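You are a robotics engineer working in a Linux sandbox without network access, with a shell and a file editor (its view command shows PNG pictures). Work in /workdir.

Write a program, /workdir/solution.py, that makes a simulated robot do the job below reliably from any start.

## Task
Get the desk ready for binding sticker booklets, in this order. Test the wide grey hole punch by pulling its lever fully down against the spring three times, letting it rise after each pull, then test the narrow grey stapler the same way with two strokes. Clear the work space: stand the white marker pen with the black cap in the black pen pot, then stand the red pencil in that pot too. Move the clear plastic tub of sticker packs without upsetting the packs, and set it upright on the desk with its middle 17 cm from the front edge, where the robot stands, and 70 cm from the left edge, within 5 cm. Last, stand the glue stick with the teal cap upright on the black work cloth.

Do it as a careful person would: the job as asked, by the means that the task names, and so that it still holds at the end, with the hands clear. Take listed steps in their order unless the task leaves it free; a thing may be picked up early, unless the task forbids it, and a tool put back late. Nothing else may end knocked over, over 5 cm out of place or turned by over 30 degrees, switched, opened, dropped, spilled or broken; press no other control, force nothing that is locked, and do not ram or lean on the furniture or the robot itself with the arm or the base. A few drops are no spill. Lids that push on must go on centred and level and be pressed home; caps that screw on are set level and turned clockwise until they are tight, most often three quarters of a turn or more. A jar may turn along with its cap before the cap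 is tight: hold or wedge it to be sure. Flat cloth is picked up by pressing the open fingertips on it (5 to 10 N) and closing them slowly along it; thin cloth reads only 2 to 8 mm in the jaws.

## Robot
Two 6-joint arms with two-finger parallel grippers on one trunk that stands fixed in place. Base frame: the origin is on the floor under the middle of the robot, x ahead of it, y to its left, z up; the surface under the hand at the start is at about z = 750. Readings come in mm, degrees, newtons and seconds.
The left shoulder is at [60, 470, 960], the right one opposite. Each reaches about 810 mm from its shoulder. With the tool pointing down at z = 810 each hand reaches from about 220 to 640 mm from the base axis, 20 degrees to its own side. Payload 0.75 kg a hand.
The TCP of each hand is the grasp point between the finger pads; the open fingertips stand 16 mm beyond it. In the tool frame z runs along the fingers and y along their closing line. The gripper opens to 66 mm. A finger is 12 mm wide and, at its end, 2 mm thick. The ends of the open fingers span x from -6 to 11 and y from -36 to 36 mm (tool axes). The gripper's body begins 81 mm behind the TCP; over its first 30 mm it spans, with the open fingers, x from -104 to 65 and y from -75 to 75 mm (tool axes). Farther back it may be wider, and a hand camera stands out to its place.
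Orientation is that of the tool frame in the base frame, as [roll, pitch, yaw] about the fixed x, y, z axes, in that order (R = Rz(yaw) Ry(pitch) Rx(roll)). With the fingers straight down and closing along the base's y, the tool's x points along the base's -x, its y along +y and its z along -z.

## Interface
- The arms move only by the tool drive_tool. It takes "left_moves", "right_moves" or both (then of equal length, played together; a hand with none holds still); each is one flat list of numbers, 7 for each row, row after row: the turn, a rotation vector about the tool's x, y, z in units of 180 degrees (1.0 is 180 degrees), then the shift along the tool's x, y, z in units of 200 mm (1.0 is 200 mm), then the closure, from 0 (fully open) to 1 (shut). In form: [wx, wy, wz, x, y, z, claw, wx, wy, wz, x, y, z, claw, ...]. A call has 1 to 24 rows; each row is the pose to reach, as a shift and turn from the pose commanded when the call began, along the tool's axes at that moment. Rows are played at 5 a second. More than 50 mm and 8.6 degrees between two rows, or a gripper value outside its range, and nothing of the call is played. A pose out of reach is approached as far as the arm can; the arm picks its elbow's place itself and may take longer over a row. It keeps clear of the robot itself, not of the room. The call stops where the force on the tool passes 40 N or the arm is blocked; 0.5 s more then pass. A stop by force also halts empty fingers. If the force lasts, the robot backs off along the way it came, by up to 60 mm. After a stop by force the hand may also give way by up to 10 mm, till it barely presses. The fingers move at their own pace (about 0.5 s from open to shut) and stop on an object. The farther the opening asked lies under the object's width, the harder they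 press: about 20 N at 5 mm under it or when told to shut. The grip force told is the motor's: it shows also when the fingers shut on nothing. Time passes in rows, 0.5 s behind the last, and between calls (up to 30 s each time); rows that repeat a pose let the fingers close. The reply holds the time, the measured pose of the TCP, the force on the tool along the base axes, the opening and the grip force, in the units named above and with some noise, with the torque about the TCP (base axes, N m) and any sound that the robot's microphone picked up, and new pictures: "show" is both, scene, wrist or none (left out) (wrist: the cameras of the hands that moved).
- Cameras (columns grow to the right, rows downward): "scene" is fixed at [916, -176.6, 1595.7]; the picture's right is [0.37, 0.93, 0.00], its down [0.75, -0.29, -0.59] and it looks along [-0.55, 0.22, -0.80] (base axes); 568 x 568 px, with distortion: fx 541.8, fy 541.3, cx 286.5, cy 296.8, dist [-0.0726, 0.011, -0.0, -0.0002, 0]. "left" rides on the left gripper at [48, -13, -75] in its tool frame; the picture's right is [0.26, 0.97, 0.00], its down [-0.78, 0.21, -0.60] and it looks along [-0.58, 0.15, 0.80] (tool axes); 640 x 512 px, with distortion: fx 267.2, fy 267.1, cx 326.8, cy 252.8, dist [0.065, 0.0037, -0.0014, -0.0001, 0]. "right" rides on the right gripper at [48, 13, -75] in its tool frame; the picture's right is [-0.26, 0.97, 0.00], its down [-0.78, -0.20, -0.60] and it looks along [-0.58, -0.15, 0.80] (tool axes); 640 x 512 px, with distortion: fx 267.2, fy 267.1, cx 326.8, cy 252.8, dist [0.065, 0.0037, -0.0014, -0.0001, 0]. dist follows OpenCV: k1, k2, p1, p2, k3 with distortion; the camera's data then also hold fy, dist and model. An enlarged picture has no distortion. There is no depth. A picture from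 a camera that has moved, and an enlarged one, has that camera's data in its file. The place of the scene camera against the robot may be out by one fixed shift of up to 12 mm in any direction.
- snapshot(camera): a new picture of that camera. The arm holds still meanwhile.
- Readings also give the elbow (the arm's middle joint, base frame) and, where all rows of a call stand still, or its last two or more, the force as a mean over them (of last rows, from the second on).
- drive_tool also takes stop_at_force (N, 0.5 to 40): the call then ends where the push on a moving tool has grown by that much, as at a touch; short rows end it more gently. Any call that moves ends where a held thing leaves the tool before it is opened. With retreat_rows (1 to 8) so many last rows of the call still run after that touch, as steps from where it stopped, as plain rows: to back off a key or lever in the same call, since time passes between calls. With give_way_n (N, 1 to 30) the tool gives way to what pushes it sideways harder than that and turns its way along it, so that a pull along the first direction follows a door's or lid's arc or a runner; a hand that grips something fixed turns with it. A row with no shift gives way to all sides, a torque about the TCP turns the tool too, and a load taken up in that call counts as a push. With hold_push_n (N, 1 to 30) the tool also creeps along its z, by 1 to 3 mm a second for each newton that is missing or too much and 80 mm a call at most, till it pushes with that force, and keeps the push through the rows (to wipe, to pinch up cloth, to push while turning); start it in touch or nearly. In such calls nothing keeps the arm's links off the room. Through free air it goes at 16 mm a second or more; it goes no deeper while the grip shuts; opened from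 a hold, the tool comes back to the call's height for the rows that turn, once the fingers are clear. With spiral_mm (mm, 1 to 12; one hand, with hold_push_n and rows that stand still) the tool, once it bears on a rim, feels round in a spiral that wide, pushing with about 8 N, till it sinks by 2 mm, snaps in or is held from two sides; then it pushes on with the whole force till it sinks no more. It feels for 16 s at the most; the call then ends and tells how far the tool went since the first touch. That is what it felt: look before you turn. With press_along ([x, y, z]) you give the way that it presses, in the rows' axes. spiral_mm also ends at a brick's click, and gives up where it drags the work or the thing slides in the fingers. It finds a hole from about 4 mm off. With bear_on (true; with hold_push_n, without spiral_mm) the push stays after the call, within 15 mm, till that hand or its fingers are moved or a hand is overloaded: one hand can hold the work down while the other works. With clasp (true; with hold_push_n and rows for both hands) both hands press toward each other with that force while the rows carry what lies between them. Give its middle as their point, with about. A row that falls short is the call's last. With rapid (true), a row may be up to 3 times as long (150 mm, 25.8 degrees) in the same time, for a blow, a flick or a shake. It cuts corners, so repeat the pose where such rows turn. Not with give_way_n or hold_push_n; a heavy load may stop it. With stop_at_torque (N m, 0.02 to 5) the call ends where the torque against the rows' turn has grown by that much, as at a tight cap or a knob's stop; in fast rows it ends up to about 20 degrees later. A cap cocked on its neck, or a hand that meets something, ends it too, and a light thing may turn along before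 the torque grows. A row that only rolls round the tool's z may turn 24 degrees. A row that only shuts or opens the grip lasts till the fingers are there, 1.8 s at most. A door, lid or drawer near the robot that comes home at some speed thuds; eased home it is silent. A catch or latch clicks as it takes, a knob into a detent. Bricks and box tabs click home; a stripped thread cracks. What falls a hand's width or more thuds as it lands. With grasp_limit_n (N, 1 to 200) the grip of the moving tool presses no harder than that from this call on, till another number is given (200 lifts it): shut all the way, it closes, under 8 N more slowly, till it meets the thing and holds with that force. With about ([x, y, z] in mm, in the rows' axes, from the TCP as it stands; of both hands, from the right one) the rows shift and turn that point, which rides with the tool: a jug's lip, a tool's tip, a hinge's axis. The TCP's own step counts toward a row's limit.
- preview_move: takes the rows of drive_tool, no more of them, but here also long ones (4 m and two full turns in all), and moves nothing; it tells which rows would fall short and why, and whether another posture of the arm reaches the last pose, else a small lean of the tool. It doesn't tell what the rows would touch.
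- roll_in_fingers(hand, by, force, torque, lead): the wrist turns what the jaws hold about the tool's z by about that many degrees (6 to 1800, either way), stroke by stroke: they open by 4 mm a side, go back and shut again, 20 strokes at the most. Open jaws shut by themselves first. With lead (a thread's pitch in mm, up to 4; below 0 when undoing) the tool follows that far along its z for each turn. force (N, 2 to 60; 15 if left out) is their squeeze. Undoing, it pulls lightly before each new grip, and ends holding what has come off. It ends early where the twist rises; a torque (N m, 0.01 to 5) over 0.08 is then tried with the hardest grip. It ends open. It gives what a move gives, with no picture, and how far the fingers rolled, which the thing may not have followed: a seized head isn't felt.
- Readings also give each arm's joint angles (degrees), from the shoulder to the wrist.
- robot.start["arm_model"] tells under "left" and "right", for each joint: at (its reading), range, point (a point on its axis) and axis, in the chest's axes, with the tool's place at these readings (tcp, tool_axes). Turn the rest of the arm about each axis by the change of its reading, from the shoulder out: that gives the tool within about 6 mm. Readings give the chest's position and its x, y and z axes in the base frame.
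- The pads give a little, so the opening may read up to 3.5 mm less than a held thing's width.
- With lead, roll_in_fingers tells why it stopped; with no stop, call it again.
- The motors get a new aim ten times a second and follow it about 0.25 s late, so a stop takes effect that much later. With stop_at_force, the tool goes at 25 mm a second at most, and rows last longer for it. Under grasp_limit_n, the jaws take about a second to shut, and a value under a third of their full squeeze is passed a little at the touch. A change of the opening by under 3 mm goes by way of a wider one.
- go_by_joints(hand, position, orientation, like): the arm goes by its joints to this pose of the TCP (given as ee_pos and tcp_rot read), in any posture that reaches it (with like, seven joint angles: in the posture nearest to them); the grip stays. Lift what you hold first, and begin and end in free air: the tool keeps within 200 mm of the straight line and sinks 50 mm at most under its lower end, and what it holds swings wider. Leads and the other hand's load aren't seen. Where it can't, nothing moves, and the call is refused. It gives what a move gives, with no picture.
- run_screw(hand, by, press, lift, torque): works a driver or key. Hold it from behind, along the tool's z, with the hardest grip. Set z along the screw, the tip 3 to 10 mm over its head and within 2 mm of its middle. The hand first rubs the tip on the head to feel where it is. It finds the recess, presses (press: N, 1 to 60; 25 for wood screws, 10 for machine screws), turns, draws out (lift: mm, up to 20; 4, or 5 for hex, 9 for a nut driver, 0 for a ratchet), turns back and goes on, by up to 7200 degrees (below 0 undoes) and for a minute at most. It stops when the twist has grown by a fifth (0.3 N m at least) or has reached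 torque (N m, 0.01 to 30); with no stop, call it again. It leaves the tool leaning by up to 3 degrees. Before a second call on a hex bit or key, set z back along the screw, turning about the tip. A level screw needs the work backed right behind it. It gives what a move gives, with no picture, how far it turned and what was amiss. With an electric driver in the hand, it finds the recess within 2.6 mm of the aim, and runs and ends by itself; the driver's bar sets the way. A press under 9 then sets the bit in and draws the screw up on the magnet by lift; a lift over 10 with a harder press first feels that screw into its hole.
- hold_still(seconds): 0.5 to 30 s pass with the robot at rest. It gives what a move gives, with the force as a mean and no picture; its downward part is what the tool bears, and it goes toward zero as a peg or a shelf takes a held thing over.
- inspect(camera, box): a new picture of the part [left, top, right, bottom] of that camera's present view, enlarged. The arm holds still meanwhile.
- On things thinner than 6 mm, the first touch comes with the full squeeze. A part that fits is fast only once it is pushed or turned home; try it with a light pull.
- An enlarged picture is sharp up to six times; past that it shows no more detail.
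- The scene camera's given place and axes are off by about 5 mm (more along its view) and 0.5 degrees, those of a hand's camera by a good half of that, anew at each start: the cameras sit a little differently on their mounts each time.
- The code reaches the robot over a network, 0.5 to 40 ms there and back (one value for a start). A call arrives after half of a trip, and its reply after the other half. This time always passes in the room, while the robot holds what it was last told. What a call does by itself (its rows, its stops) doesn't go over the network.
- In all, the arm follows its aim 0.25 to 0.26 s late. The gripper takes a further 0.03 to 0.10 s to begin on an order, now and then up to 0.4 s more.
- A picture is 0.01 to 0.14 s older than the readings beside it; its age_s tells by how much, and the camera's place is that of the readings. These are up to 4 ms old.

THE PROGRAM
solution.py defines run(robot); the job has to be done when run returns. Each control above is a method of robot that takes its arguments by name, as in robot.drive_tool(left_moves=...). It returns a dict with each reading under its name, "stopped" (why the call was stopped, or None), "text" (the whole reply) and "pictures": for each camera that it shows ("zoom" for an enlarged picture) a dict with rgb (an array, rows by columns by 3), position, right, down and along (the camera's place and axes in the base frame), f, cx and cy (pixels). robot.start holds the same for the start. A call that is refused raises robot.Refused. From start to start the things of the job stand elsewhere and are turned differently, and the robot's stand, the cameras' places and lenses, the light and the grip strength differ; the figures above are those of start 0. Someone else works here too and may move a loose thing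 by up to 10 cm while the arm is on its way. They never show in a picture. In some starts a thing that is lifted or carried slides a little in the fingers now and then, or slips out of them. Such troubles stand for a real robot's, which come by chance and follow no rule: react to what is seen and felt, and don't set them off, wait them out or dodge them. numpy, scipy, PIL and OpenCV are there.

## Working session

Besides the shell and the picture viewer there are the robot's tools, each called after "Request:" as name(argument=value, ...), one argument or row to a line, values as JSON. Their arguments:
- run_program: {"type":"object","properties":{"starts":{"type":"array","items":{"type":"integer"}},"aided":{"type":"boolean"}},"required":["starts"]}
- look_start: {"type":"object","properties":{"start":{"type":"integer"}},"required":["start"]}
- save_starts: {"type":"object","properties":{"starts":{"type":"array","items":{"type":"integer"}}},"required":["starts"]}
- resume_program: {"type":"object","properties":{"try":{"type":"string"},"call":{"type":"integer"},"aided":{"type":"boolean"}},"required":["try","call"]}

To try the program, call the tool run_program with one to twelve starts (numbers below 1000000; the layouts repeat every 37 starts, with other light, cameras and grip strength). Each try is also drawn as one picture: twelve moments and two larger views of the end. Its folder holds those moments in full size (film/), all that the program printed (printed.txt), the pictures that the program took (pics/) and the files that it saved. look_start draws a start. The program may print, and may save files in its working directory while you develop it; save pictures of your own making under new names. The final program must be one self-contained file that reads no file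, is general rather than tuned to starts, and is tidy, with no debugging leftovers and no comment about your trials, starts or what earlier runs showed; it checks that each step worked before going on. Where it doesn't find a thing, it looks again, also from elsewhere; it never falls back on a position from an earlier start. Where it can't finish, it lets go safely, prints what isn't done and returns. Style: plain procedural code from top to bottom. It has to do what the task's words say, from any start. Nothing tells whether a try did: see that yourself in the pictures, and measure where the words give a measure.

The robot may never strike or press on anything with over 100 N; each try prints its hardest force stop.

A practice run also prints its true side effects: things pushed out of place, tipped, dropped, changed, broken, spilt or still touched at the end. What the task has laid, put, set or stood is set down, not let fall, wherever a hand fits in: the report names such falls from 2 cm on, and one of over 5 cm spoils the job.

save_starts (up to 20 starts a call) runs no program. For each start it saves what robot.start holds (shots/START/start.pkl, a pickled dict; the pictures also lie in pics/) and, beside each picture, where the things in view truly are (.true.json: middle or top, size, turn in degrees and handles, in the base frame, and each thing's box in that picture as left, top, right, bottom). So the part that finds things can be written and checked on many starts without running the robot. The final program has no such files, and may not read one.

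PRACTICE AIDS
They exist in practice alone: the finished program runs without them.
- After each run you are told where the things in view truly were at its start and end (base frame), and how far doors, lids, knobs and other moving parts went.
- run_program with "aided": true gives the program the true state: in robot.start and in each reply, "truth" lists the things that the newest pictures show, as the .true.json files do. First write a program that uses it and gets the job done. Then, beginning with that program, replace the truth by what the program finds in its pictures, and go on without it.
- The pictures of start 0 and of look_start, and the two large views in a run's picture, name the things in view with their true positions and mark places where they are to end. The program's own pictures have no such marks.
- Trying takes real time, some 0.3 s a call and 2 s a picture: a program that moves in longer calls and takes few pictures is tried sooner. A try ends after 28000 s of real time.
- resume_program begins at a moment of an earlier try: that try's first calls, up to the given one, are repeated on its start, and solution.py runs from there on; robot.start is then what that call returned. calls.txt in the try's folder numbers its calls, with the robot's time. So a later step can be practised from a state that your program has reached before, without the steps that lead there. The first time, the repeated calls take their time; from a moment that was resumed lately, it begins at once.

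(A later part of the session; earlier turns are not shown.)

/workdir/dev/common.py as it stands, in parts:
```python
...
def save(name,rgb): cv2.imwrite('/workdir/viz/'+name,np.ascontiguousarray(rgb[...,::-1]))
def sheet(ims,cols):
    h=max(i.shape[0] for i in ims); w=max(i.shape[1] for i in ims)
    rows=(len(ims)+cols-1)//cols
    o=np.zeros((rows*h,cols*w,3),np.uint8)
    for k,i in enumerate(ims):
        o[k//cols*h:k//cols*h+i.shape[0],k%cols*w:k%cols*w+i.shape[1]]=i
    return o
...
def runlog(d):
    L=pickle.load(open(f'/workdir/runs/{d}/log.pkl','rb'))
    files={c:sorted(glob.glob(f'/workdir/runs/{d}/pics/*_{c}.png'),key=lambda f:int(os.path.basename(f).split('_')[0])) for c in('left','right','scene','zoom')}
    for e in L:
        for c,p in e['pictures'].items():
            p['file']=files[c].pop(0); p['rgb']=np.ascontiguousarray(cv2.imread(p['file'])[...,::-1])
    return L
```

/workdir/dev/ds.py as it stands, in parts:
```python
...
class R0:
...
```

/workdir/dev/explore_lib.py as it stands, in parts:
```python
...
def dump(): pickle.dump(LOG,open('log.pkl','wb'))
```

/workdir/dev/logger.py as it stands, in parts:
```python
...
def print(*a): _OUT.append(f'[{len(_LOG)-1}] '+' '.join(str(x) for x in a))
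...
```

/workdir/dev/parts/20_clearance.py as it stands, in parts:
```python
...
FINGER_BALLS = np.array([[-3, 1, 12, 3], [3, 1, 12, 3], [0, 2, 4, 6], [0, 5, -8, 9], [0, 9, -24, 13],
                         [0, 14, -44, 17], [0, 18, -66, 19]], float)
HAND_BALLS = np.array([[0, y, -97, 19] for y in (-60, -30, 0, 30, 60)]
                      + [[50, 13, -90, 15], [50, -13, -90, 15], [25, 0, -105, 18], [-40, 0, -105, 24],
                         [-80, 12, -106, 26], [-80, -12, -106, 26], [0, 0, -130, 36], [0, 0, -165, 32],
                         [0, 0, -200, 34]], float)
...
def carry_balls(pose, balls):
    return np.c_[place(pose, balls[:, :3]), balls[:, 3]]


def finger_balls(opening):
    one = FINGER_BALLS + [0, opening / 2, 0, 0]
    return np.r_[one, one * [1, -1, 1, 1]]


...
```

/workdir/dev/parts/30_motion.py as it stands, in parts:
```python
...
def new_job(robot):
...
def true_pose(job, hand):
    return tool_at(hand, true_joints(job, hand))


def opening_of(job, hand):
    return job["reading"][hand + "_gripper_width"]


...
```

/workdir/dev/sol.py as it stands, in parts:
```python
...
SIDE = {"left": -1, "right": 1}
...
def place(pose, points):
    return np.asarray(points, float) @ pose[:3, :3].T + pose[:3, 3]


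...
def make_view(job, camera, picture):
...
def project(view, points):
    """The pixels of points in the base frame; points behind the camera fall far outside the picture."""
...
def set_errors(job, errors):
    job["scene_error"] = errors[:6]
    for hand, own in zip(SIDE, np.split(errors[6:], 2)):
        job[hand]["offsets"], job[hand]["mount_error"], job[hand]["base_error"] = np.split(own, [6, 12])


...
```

View /workdir/viz/a.png

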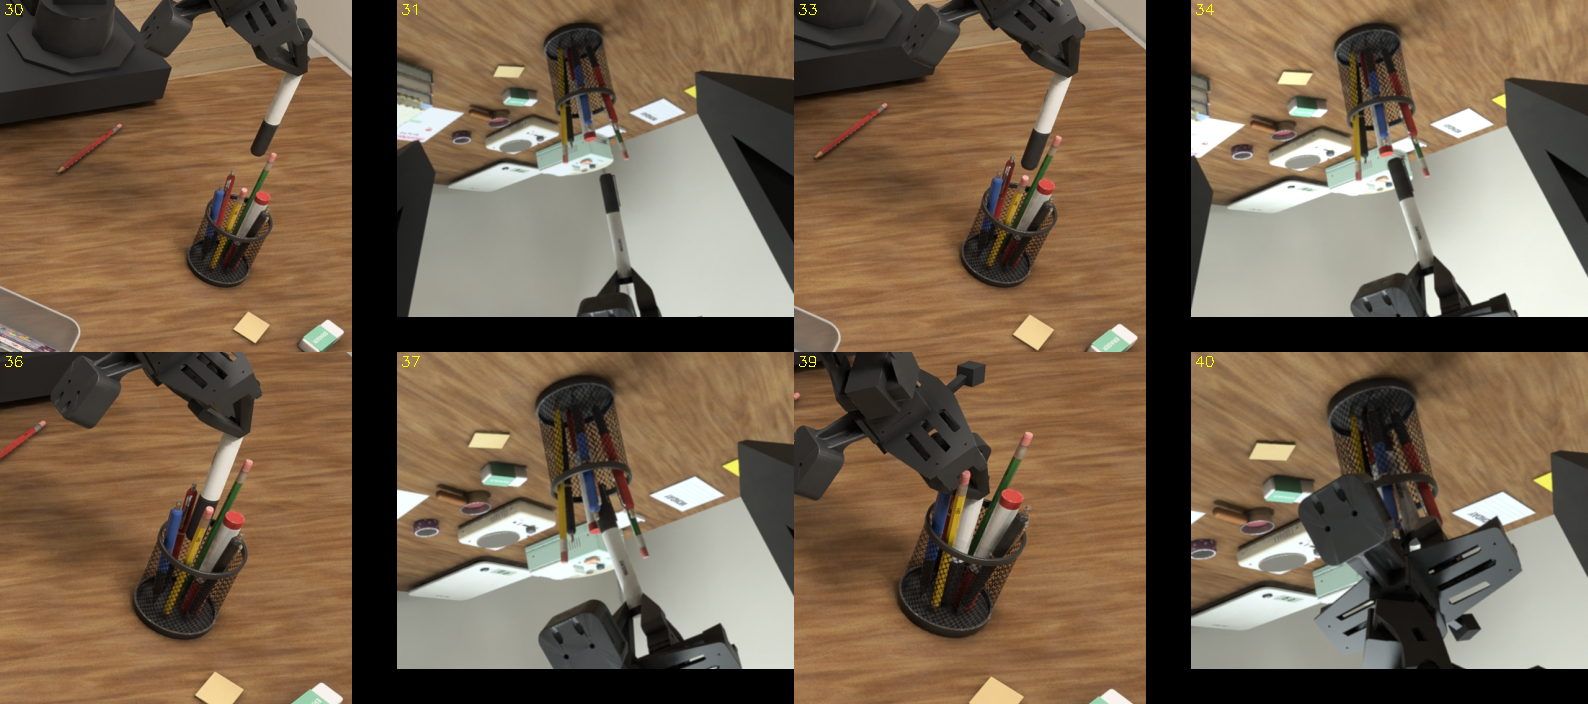

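```bash
cd /workdir/dev; cat > ov.py <<'E'
from ds import *
d,h=sys.argv[1],sys.argv[2]; want=list(map(int,sys.argv[3:]))
L=runlog(d); job=new_job(R0(L[0])); set_errors(job,L[0]['errors']); ims=[]
for e in L:
    if 'left_ee_pos' in e: job['reading']=e
    if e['n'] in want:
        for c,p in e['pictures'].items():
            v=make_view(job,c if c!='zoom' else e['kw']['camera'],p); im=cv2.resize(np.uint8(255*(v['rgb']/255.)**.6),None,fx=1.3,fy=1.3)
            B=carry_balls(true_pose(job,h),np.r_[finger_balls(opening_of(job,h)),HAND_BALLS]); z=(B[:,:3]-v['eye'][:3,3])@v['eye'][:3,2]
            for px,r,k in zip(project(v,B[:,:3]),B[:,3]*v['lens'][0,0]/z,range(99)): cv2.circle(im,np.int32(px*1.3),int(r*1.3),(255,255,0) if k<2*len(FINGER_BALLS) else (0,255,255),1)
            ims.append(im)
save('a.png',sheet(ims,2))
E
python3 ov.py 010_start2 left 36 39 40 77
```

```text
(no output)
```

View /workdir/viz/a.png

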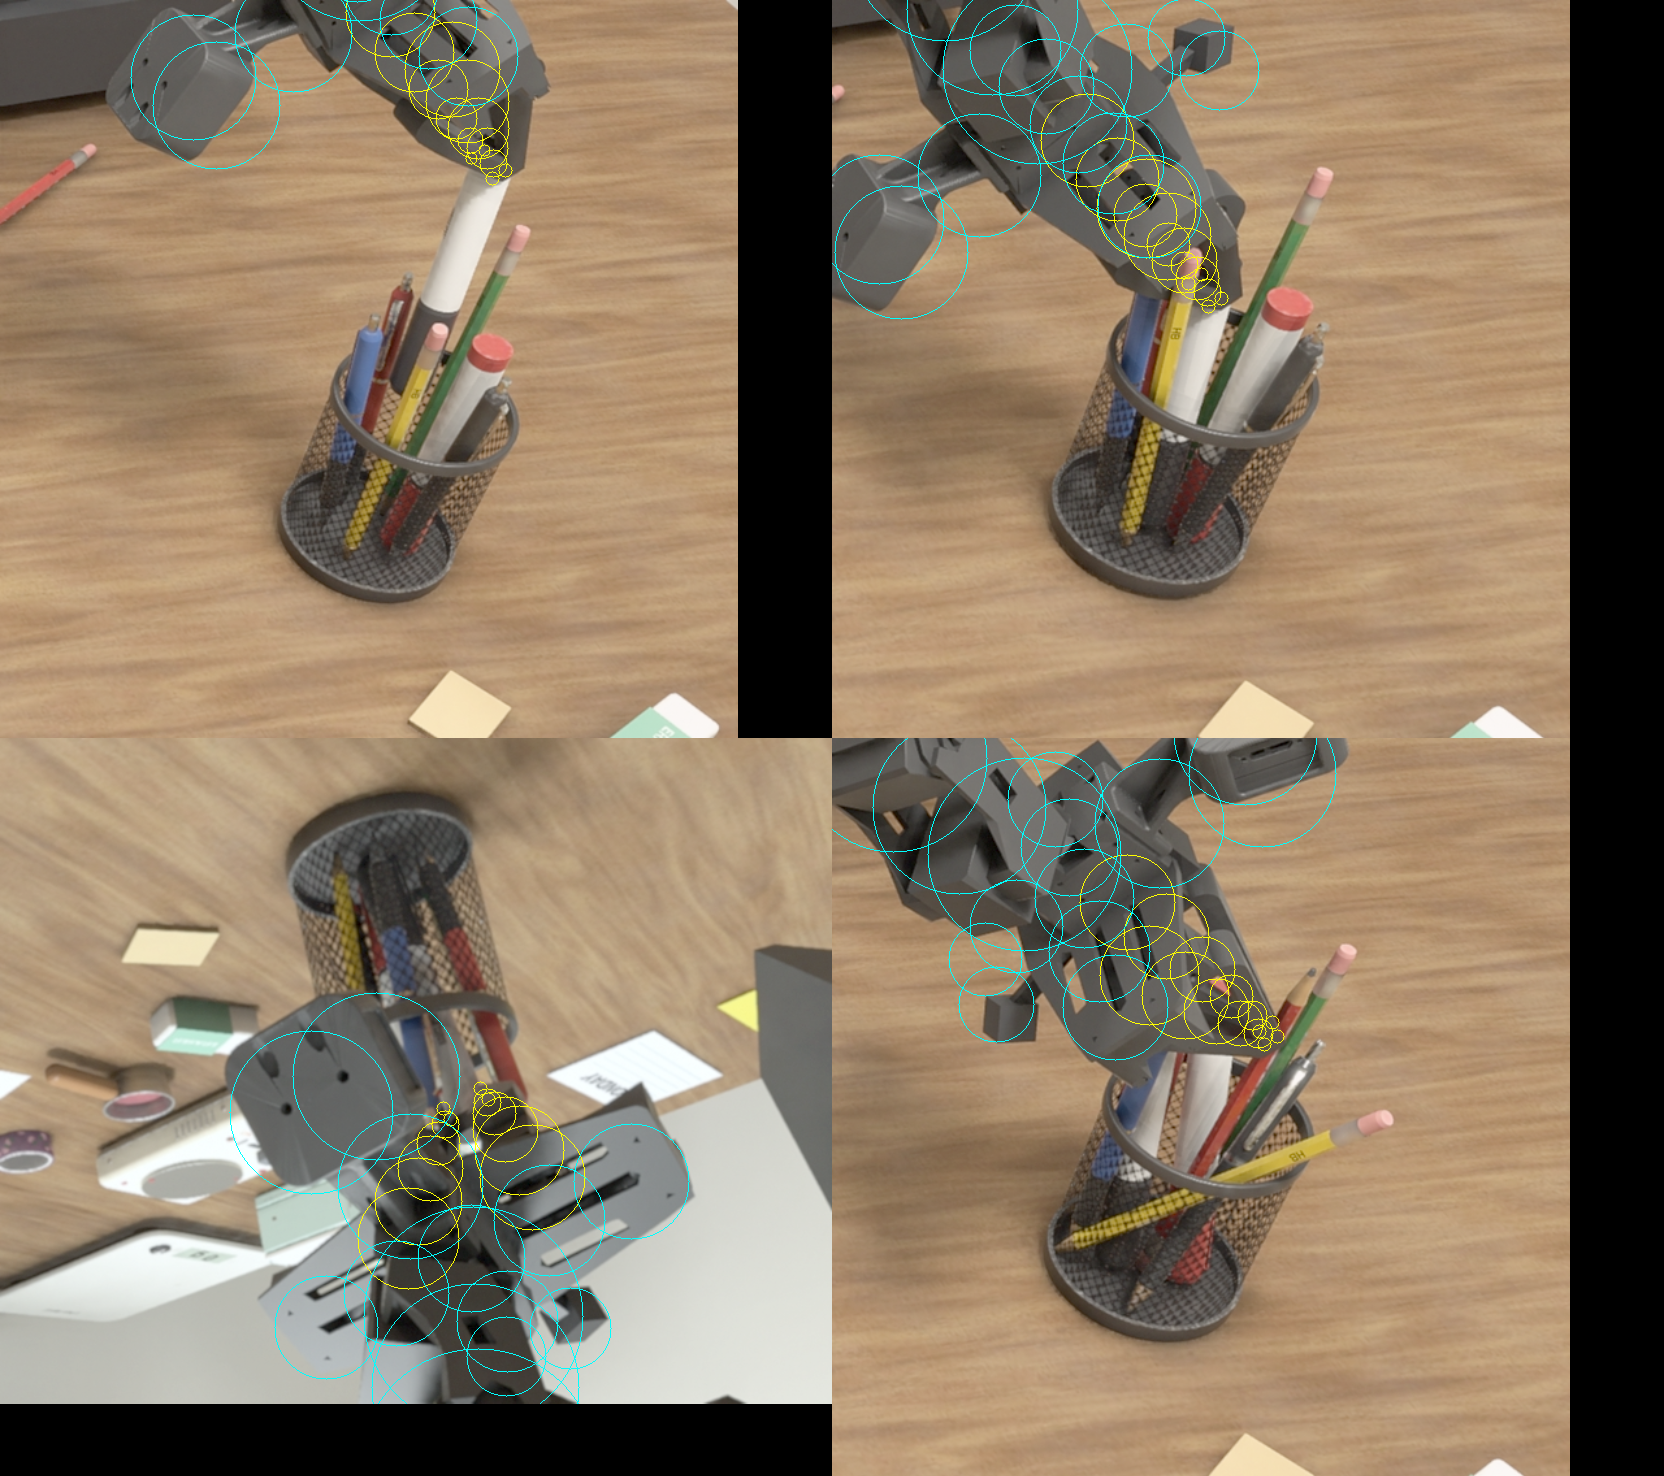

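```bash
cd /workdir/dev; cat > carve.py <<'E'
from ds import *
import pickle
xs,ys,zs=np.arange(-50,51,2.),np.arange(-8,52,2.),np.arange(-96,27,2.)
G=np.stack(np.meshgrid(xs,ys,zs,indexing='ij'),-1).reshape(-1,3)
X,Y,Z=np.arange(-130,91,4.),np.arange(-100,101,4.),np.arange(-220,-59,4.)
H=np.stack(np.meshgrid(X,Y,Z,indexing='ij'),-1).reshape(-1,3)
fw=np.zeros(len(G));fn=np.zeros(len(G));hw={h:np.zeros(len(H)) for h in SIDE};hn={h:np.zeros(len(H)) for h in SIDE};cnt=0
def vote(v,P):
    px=project(v,P); h,w=v['rgb'].shape[:2]; ok=(px[:,0]>1)&(px[:,0]<w-2)&(px[:,1]>1)&(px[:,1]<h-2); i=np.int32(np.round(px[ok]))
    out=np.zeros(len(P)); out[ok]=(v['colours']['wood'][i[:,1],i[:,0]]>.6)|(v['colours']['level'][i[:,1],i[:,0]]>.25); return out,ok
for d in ['010_start1','010_start2','010_start31','010_start6','008_start2','007_start33','007_start6','009_start1']:
    L=runlog(d); job=new_job(R0(L[0])); set_errors(job,L[0]['errors'])
    for e in L:
        if 'left_ee_pos' in e: job['reading']=e
        for c,p in e['pictures'].items():
            if c!='zoom' and not(c=='scene' and e['n']==0): continue
            v=make_view(job,c if c!='zoom' else e['kw']['camera'],p)
            if c!='zoom': continue
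            for h in SIDE:
                if h==v['camera']: continue
                T=true_pose(job,h); u=project(v,T[:3,3])
                if not(0<u[0]<v['rgb'].shape[1] and 0<u[1]<v['rgb'].shape[0]): continue
                cnt+=1
                for s in(1,-1):
                    a,b=vote(v,place(T,(G+[0,opening_of(job,h)/2,0])*[1,s,1])); fw+=a; fn+=b
                a,b=vote(v,place(T,H)); hw[h]+=a; hn[h]+=b
F=(fw/np.maximum(fn,1)).reshape(len(xs),len(ys),len(zs)); Hs={h:(hw[h]/np.maximum(hn[h],1)).reshape(len(X),len(Y),len(Z)) for h in SIDE}
pickle.dump((F,Hs),open('carve.pkl','wb')); print(cnt)
for k in range(len(zs)-3,0,-4):
    m=F[:,:,k]<.12; m[:,ys<0]=False
    if m.any(): print(zs[k],'x',xs[m.any(1)][[0,-1]],'y',ys[m.any(0)][[0,-1]])
im=[cv2.resize(cv2.applyColorMap(np.uint8(np.clip(F[:,:,k]*2.5,0,1)*255),cv2.COLORMAP_JET),None,fx=4,fy=4,interpolation=cv2.INTER_NEAREST) for k in range(len(zs)-7,0,-5)]
for i,k in zip(im,range(len(zs)-7,0,-5)): cv2.putText(i,str(zs[k]),(2,12),0,.45,(255,255,255),1)
a=sheet(im,11)
im=[cv2.resize(cv2.applyColorMap(np.uint8(np.clip(Hs['left'][:,:,k]*2.5,0,1)*255),cv2.COLORMAP_JET),None,fx=4,fy=4,interpolation=cv2.INTER_NEAREST) for k in range(len(Z)-2,0,-3)]
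for i,k in zip(im,range(len(Z)-2,0,-3)): cv2.putText(i,str(Z[k]),(2,12),0,.45,(255,255,255),1)
save('a.png',sheet([a,sheet(im[:7],7),sheet(im[7:],7)],1))
E
time python3 carve.py
```

```text
133
6.0 x [-2.  4.] y [0. 4.]
-2.0 x [-6. 10.] y [2. 6.]
-10.0 x [-10.  12.] y [ 2. 10.]
-18.0 x [-12.  16.] y [ 2. 16.]
-26.0 x [-16.  18.] y [ 2. 20.]
-34.0 x [-18.  20.] y [ 2. 22.]
-42.0 x [-22.  26.] y [ 4. 26.]
-50.0 x [-24.  26.] y [ 2. 28.]
-58.0 x [-24.  26.] y [ 0. 32.]
-66.0 x [-22.  20.] y [ 0. 42.]
-74.0 x [-22.  24.] y [ 0. 50.]
-82.0 x [-24.  30.] y [ 0. 50.]
-90.0 x [-34.  30.] y [ 0. 50.]
real	0m19.656s
user	0m29.856s
sys	0m0.804s
```

View /workdir/viz/a.png

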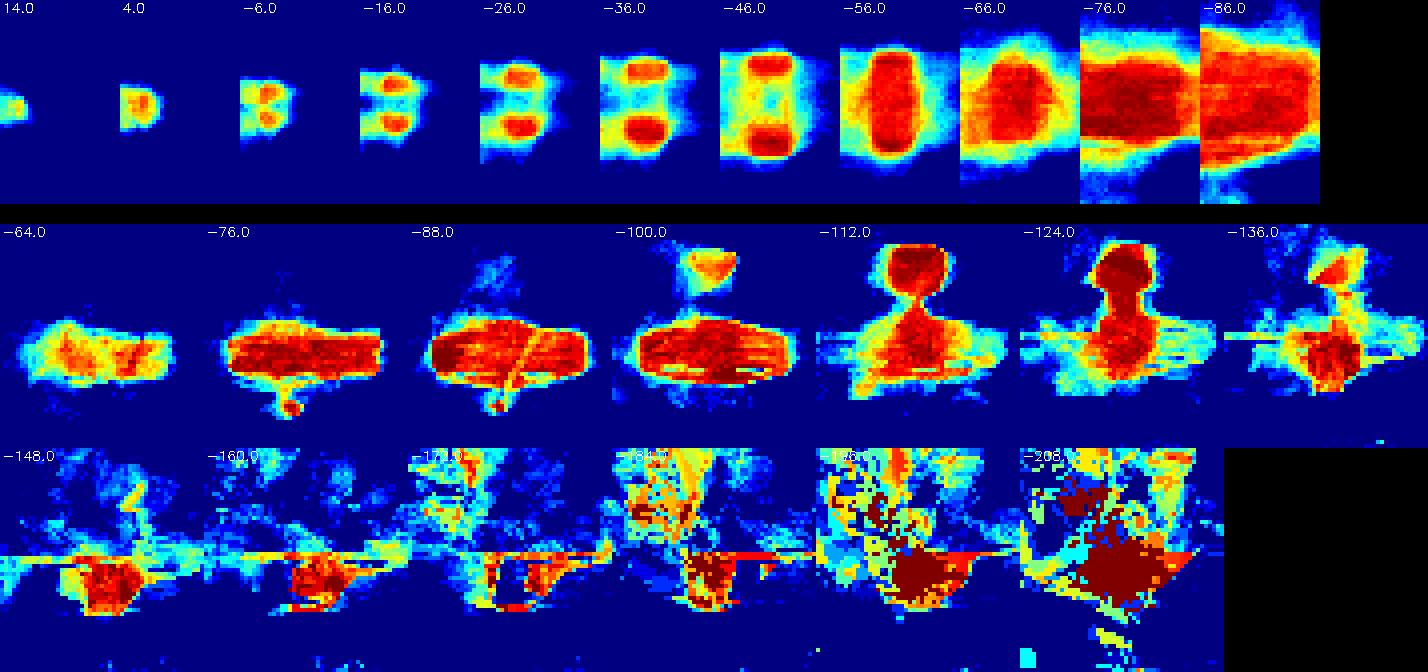

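```bash
cd /workdir; ls dev dev/parts runs; wc -l dev/parts/*
```

```text
dev:
an1.py
an2.py
an3.py
an4.py
ba_004_start0.pkl
ba_004_start4.pkl
build.py
cal_1.npy
cal_11.npy
cal_18.npy
cal_2.npy
cal_28.npy
cal_31.npy
cal_32.npy
cal_33.npy
cal_5.npy
cal_6.npy
calls.py
carve.pkl
carve.py
col.py
common.py
ds.py
ed.py
explore_lib.py
fast.py
geo.py
logger.py
mkfast.py
o.sh
o1
o2
ov.py
par.sh
parts
pics.py
reg0.py
reg_004_start0.pkl
reg_004_start4.pkl
sol.py
t1.py
t10.py
t11.py
t12.py
t2.py
t3.py
t4.py
t5.py
t6.py
t7.py
t8.py
t9.py
x1.py
x2.py
x3.py
x4.py
x5.py
x6.py

dev/parts:
10_geometry.py
20_clearance.py
30_motion.py
40_pictures.py
50_finding.py
55_survey.py
60_levers.py
65_holding.py
70_rods.py
80_tub.py
85_glue.py
90_run.py

runs:
003_start0
004_start0
004_start4
005_start0
006_start1
006_start11
006_start18
006_start2
006_start28
006_start31
006_start32
006_start33
006_start5
006_start6
007_start33
007_start6
008_start2
008_start31
009_start1
009_start6
010_start1
010_start2
010_start31
010_start6
  137 dev/parts/10_geometry.py
   67 dev/parts/20_clearance.py
  162 dev/parts/30_motion.py
  210 dev/parts/40_pictures.py
  182 dev/parts/50_finding.py
  123 dev/parts/55_survey.py
   61 dev/parts/60_levers.py
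   95 dev/parts/65_holding.py
  315 dev/parts/70_rods.py
  170 dev/parts/80_tub.py
  113 dev/parts/85_glue.py
   36 dev/parts/90_run.py
 1671 total
```

```bash
cd /workdir/dev/parts; cat 10_geometry.py 20_clearance.py 30_motion.py
```

```text
"""Get the desk ready for binding sticker booklets.

The arms' readings and the cameras' places are first calibrated against each other by the grain of the desk.
Every thing is then found by fitting a small colour model to the pictures, just before it is handled, and every
step is checked before the next one begins. Lengths are in mm, angles in degrees, poses are 4 x 4 matrices.
"""
import cv2
import numpy as np
from scipy.ndimage import grey_erosion, uniform_filter1d
from scipy.optimize import least_squares
from scipy.spatial.transform import Rotation

DESK = 750.0
UP = np.array([0.0, 0.0, 1.0])
SIDE = {"left": -1, "right": 1}
OTHER = {"left": "right", "right": "left"}
UPPER_ARM = np.array([60.0, 0.0, 300.0])
FOREARM = 300.0
HAND_LENGTH = 199.6
FULL_OPENING = 66.0
JOINT_LOW = np.array([-120, -95, 8, -168, 10, -169])
JOINT_HIGH = np.array([120, 65, 168, 168, 120, 169])
STRETCHED = 58.0


# ------------------------------------------------------------------------------------------------ geometry

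def turn_y(angle):
    c, s = np.cos(np.radians(angle)), np.sin(np.radians(angle))
    return np.array([[c, 0, s], [0, 1, 0], [-s, 0, c]])


def turn_z(angle):
    c, s = np.cos(np.radians(angle)), np.sin(np.radians(angle))
    return np.array([[c, -s, 0], [s, c, 0], [0, 0, 1]])


def frame(position=(0, 0, 0), axes=np.eye(3)):
    pose = np.eye(4)
    pose[:3, :3], pose[:3, 3] = axes, position
    return pose


def twist(six):
    """The pose given by a rotation vector and a shift."""
    return frame(six[3:], cv2.Rodrigues(np.radians(six[:3]))[0])


def shifted(pose, shift):
    return frame(shift) @ pose


def place(pose, points):
    return np.asarray(points, float) @ pose[:3, :3].T + pose[:3, 3]


def unit(vector):
    return vector / np.maximum(np.linalg.norm(vector, axis=-1, keepdims=True), 1e-9)


def heading(vector):
    return np.degrees(np.arctan2(vector[1], vector[0]))


def angle_between(a, b):
    return np.degrees(np.arccos(np.clip(unit(a) @ unit(b), -1, 1)))


def difference(a, b):
    """The rotation vector and the shift that lead from pose a to pose b, along the axes of a."""
    step = np.linalg.inv(a) @ b
    return Rotation.from_matrix(step[:3, :3]).as_rotvec(degrees=True), step[:3, 3]


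def between(a, b, shift_step, turn_step):
    """Evenly spaced poses on the straight way from a (left out) to b."""
    turn, shift = difference(a, b)
    count = int(max(np.linalg.norm(shift) / shift_step, np.linalg.norm(turn) / turn_step)) + 1
    return [a @ twist(np.r_[turn, shift] * k / count) for k in range(1, count + 1)]


def pointing(azimuth, lean, roll):
    """Tool axes with the fingers leaning from straight down toward the azimuth."""
    return turn_z(azimuth) @ turn_y(180 - lean) @ turn_z(roll)


def shoulder(hand):
    return np.array([60.0, -470.0 * SIDE[hand], 960.0])


def elbow(hand, joints):
    return shoulder(hand) + turn_z(SIDE[hand] * joints[0]) @ turn_y(joints[1]) @ UPPER_ARM


def tool_at(hand, joints):
    side = SIDE[hand]
    forearm = turn_z(side * joints[0]) @ turn_y(joints[1] + joints[2])
    axes = forearm @ turn_z(side * joints[3]) @ turn_y(joints[4]) @ turn_z(side * joints[5])
    return frame(elbow(hand, joints) + FOREARM * forearm[:, 2] + HAND_LENGTH * axes[:, 2], axes)


def solve_joints(hand, pose):
    """The elbow-up joint angles for a tool pose; a pose out of reach gives a stretched arm."""
    side, upper = SIDE[hand], np.linalg.norm(UPPER_ARM)
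    wrist = pose[:3, 3] - HAND_LENGTH * pose[:3, 2] - shoulder(hand)
    reach = np.clip(np.linalg.norm(wrist), 20, upper + FOREARM - 1e-6)
    bend = np.degrees(np.arccos((reach ** 2 - upper ** 2 - FOREARM ** 2) / (2 * upper * FOREARM)))
    rise = np.degrees(np.arccos((reach ** 2 + upper ** 2 - FOREARM ** 2) / (2 * upper * reach)))
    pitch = heading([wrist[2], np.hypot(wrist[0], wrist[1])]) - rise
    crank = heading(UPPER_ARM[[2, 0]])
    rest = (turn_z(heading(wrist)) @ turn_y(pitch + bend)).T @ pose[:3, :3]
    return np.array([side * heading(wrist), pitch - crank, bend + crank, side * heading(rest[:2, 2]),
                     np.degrees(np.arccos(np.clip(rest[2, 2], -1, 1))), side * heading([-rest[2, 0], rest[2, 1]])])


def reach_joints(hand, pose):
    """The joint angles for a pose that lies well within the arm's range, or None."""
    joints = solve_joints(hand, pose)
    usable = (joints > JOINT_LOW).all() and (joints < JOINT_HIGH).all() and joints[2] > 28
    return joints if usable else None


def straight_way(hand, poses, step=20.0):
    """The joint angles along straight lines through the poses, or None where the arm cannot follow them."""
    way = [solve_joints(hand, poses[0])]
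    for a, b in zip(poses, poses[1:]):
        for pose in between(a, b, step, step / 4):
            joints = reach_joints(hand, pose)
            if joints is None or np.abs(joints - way[-1]).max() > 30:
                return None
            way.append(joints)
    return way


def joint_way(a, b):
    count = int(np.abs((b - a) / [3, 3, 3, 6, 6, 7]).max()) + 1
    return [a + (b - a) * k / count for k in range(count + 1)]


# ----------------------------------------------------------------------------------------------- clearance

# Spheres (x, y, z, radius) in the tool's frame. A finger's y counts outward from its pad.
FINGER_BALLS = np.array([[-3, 1, 12, 3], [3, 1, 12, 3], [0, 2, 4, 6], [0, 5, -8, 9], [0, 9, -24, 13],
                         [0, 14, -44, 17], [0, 18, -66, 19]], float)
HAND_BALLS = np.array([[0, y, -97, 19] for y in (-60, -30, 0, 30, 60)]
                      + [[50, 13, -90, 15], [50, -13, -90, 15], [25, 0, -105, 18], [-40, 0, -105, 24],
                         [-80, 12, -106, 26], [-80, -12, -106, 26], [0, 0, -130, 36], [0, 0, -165, 32],
                         [0, 0, -200, 34]], float)
# Upright blocks: x, y, yaw, half length, half width, rounding added all round, height of the top.
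ROBOT_BLOCKS = [(0, 0, 0, 165, 592, 0, 835), (60, 470, 0, 0, 0, 85, 985), (60, -470, 0, 0, 0, 85, 985)]
UNSURVEYED = (620, 100, 0, 210, 500, 0, DESK + 180)


def carry_balls(pose, balls):
    return np.c_[place(pose, balls[:, :3]), balls[:, 3]]


def finger_balls(opening):
    one = FINGER_BALLS + [0, opening / 2, 0, 0]
    return np.r_[one, one * [1, -1, 1, 1]]


def rod_balls(a, b, radius):
    count = int(np.linalg.norm(np.subtract(b, a)) / radius / 1.5) + 2
    return np.c_[np.linspace(a, b, count), np.full(count, radius)]


def arm_balls(hand, joints, opening):
    """Spheres round the fingers, the hand and the forearm."""
    pose = tool_at(hand, joints)
    forearm = rod_balls(pose[:3, 3] - HAND_LENGTH * pose[:3, 2], elbow(hand, joints), 36)
    return np.r_[carry_balls(pose, np.r_[finger_balls(opening), HAND_BALLS]), forearm]


def block_gaps(balls, blocks):
    """How far each sphere stays from the nearest block."""
    x, y, yaw, length, width, rounding, top = np.array(blocks, float).T[:, :, None]
    dx, dy, c, s = balls[:, 0] - x, balls[:, 1] - y, np.cos(np.radians(yaw)), np.sin(np.radians(yaw))
    aside = np.hypot(np.maximum(np.abs(c * dx + s * dy) - length, 0), np.maximum(np.abs(c * dy - s * dx) - width, 0))
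    aside, above = aside - rounding, balls[:, 2] - top
    outside = np.hypot(np.maximum(aside, 0), np.maximum(above, 0)) + np.minimum(np.maximum(aside, above), 0)
    return outside.min(0) - balls[:, 3]


def ball_gap(a, b):
    return (np.linalg.norm(a[:, None, :3] - b[None, :, :3], axis=-1) - a[:, None, 3] - b[None, :, 3]).min()


def blocks_but(job, *names):
    """The robot's stand and the things on the desk as last seen, without the named ones."""
    return ROBOT_BLOCKS + job["keep_out"] + [thing["block"] for name, thing in job["things"].items() if name not in names]


def way_gaps(job, hand, way, load=None):
    """The clearance of the arm and its load from the desk, the things and the other arm along a way."""
    other = arm_balls(OTHER[hand], true_joints(job, OTHER[hand]), FULL_OPENING) + [0, 0, 0, 20]
    blocks, gaps = blocks_but(job), []
    for joints in way:
        balls = arm_balls(hand, joints, opening_of(job, hand))
        if load is not None:
            balls = np.r_[balls, carry_balls(tool_at(hand, joints), load)]
        gaps.append(min(block_gaps(balls, blocks).min(), (balls[:, 2] - balls[:, 3]).min() - DESK,
                        ball_gap(balls, other)))
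    return np.array(gaps)


# -------------------------------------------------------------------------------------------------- motion

STICTION = np.array([0.1, 0.75, 0.3, 0.12, 0.2, 0.22])
SOFTNESS = np.array([0.2, 0.2, 0.2, 0.65, 0.65, 0.65])  # degrees that each joint yields to one newton metre


def new_job(robot):
    job = {"robot": robot, "reading": robot.start, "things": {}, "scene_error": np.zeros(6), "wood": {},
           "last_view": {}, "grip": None, "keep_out": [UNSURVEYED], "tub_front": np.array([-1.0, 0, 0]), "strokes": {}, "potted": {}}
    for hand in SIDE:
        job[hand] = {"aim": read_pose(job, hand), "closure": 0.0, "direction": np.zeros(6),
                     "lag": {1: -STICTION, -1: STICTION.copy()}, "offsets": np.zeros(6), "mount_error": np.zeros(6),
                     "base_error": np.zeros(3)}
    return job


def read_pose(job, hand):
    axes = Rotation.from_euler("xyz", job["reading"][hand + "_tcp_rot"], degrees=True).as_matrix()
    return frame(job["reading"][hand + "_ee_pos"], axes)


def read_joints(job, hand):
    return solve_joints(hand, read_pose(job, hand))


def as_true(job, hand, joints):
    """The joint angles of a faultless arm that would stand where this arm does when it reads these."""
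    return solve_joints(hand, shifted(tool_at(hand, joints + job[hand]["offsets"]), job[hand]["base_error"]))


def as_read(job, hand, joints):
    return solve_joints(hand, shifted(tool_at(hand, joints), -job[hand]["base_error"])) - job[hand]["offsets"]


def true_joints(job, hand):
    return as_true(job, hand, read_joints(job, hand))


def true_pose(job, hand):
    return tool_at(hand, true_joints(job, hand))


def opening_of(job, hand):
    return job["reading"][hand + "_gripper_width"]


def play(job, hand, aims, **options):
    """Command these tool poses, in rows and calls of the allowed size. Gives why it was stopped, or None."""
    arm = job[hand]
    poses = [pose for a, b in zip([arm["aim"]] + aims, aims) for pose in between(a, b, 48, 8.3)]
    calls = -(-len(poses) // 24)
    for part in np.array_split(np.array(poses), calls):
        rows = []
        for pose in part:
            turn, shift = difference(arm["aim"], pose)
            rows += [*(turn / 180), *(shift / 200), arm["closure"]]
        job["reading"] = job["robot"].drive_tool(**{hand + "_moves": [float(v) for v in rows]}, **options)
        arm["aim"] = part[-1]
        if job["reading"]["stopped"]:
            arm["aim"], arm["direction"] = read_pose(job, hand), np.zeros(6)
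            arm["lag"] = {1: -STICTION, -1: STICTION.copy()}
            return job["reading"]["stopped"]
    return None


def yielding(hand, joints):
    """How far the joints give way to one newton that pushes the tool up."""
    rises = [tool_at(hand, joints + step)[2, 3] - tool_at(hand, joints)[2, 3] for step in np.eye(6)]
    return SOFTNESS * np.degrees(rises) / 1000


def follow(job, hand, way, learn=True, push=0.0, **options):
    """Drive along true joint angles, aiming each joint ahead by the lag that friction gives it in its direction.

    With a push, the aim also leads by what it takes to end up pressing straight down with that force.
    """
    arm = job[hand]
    before = read_joints(job, hand)
    way = np.array([as_read(job, hand, joints) for joints in way])
    way = np.r_[way[:-1], [0.3 * way[-2] + 0.7 * way[-1]], way[-1:]]
    aim = solve_joints(hand, arm["aim"])
    lag, lead, aims = before - aim, push * yielding(hand, way[-1]), []
    for k in range(1, len(way)):
        step = way[k] - way[k - 1]
        arm["direction"] = np.where(np.abs(step) > 0.012, np.sign(step), arm["direction"])
        lag = np.where(np.abs(step) > 0.012, np.where(step > 0, arm["lag"][1], arm["lag"][-1]), lag)
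        if k == 1:
            aims.append(way[0] - lag)
        aims.append(way[k] - lag - lead * k / (len(way) - 1))
    stopped = play(job, hand, [tool_at(hand, joints) for joints in aims + aims[-1:]], **options)
    if learn and not stopped:
        now = read_joints(job, hand)
        stuck = (np.abs(now - before) < 0.03) & (np.abs(way[-1] - now) > 0.08)
        seen = np.clip(now - aims[-1] - 0.12 * stuck * arm["direction"], -5, 5)
        for sign in (1, -1):
            arm["lag"][sign] = np.where(arm["direction"] == sign, seen, arm["lag"][sign])
        width = np.clip(arm["lag"][-1] - arm["lag"][1], 0.5 * STICTION, 2.8 * STICTION + 0.2)
        arm["lag"] = {1: np.where(arm["direction"] < 0, arm["lag"][-1] - width, arm["lag"][1]),
                      -1: np.where(arm["direction"] < 0, arm["lag"][-1], arm["lag"][1] + width)}
    return stopped


def settle(job, hand, goal, within):
    """Correct the tool until it truly lies this near the goal."""
    for _ in range(6):
        turn, shift = difference(true_pose(job, hand), goal)
        if np.linalg.norm(shift) < within and np.linalg.norm(turn) < within / 2:
            return
        follow(job, hand, [true_joints(job, hand), solve_joints(hand, goal)])


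def move(job, hand, goal, within=None, step=20.0, **options):
    """Move the tool along a straight line."""
    way = straight_way(hand, [true_pose(job, hand), goal], step)
    if way is None:
        way = joint_way(true_joints(job, hand), solve_joints(hand, goal))
    stopped = follow(job, hand, way, **options)
    if within and not stopped:
        settle(job, hand, goal, within)
    return stopped


def above(hand, pose, height):
    """The joint angles for the pose raised by this much, drawn in toward the shoulder as far as need be."""
    inward = unit((shoulder(hand) - pose[:3, 3]) * [1, 1, 0])
    for back in range(0, int(height) + 1, 20):
        joints = reach_joints(hand, shifted(pose, height * UP + back * inward))
        if joints is not None:
            return joints
    return solve_joints(hand, pose)


def travel(job, hand, goal, load=None, within=None):
    """Go to a pose through free air, as low as keeps the arm and its load clear of everything."""
    start, end, best = true_joints(job, hand), solve_joints(hand, goal), None
    heights = (0, 40, 90, 150, 220, 300)
    for first, last in sorted(((a, b) for a in heights for b in heights), key=sum):
        corners = [start, above(hand, tool_at(hand, start), first), above(hand, goal, last), end]
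        way = [start] + [q for a, b in zip(corners, corners[1:]) if np.abs(a - b).max() > 1e-3
                         for q in joint_way(a, b)[1:]] + [end]
        gaps = way_gaps(job, hand, way, load)
        along = np.r_[0, np.cumsum(np.abs(np.diff(way, axis=0)).max(1))]
        wanted = np.minimum(30, np.minimum(gaps[0] - 3 + along / 2, gaps[-1] - 3 + (along[-1] - along) / 2))
        shortfall = (wanted - gaps).max()
        if best is None or shortfall < best[0]:
            best = shortfall, way[:-1] if len(way) > 2 else way
        if shortfall <= 0:
            break
    if best[0] > 22:
        raise RuntimeError(f"the {hand} arm has no clear way")
    if follow(job, hand, best[1]):
        raise RuntimeError(f"the {hand} arm was stopped on its way")
    if within:
        settle(job, hand, goal, within)


def set_fingers(job, hand, opening, **options):
    job[hand]["closure"] = float(np.clip(1 - opening / FULL_OPENING, 0, 1))
    play(job, hand, [job[hand]["aim"]] * 3, **options)
    return opening_of(job, hand)
```

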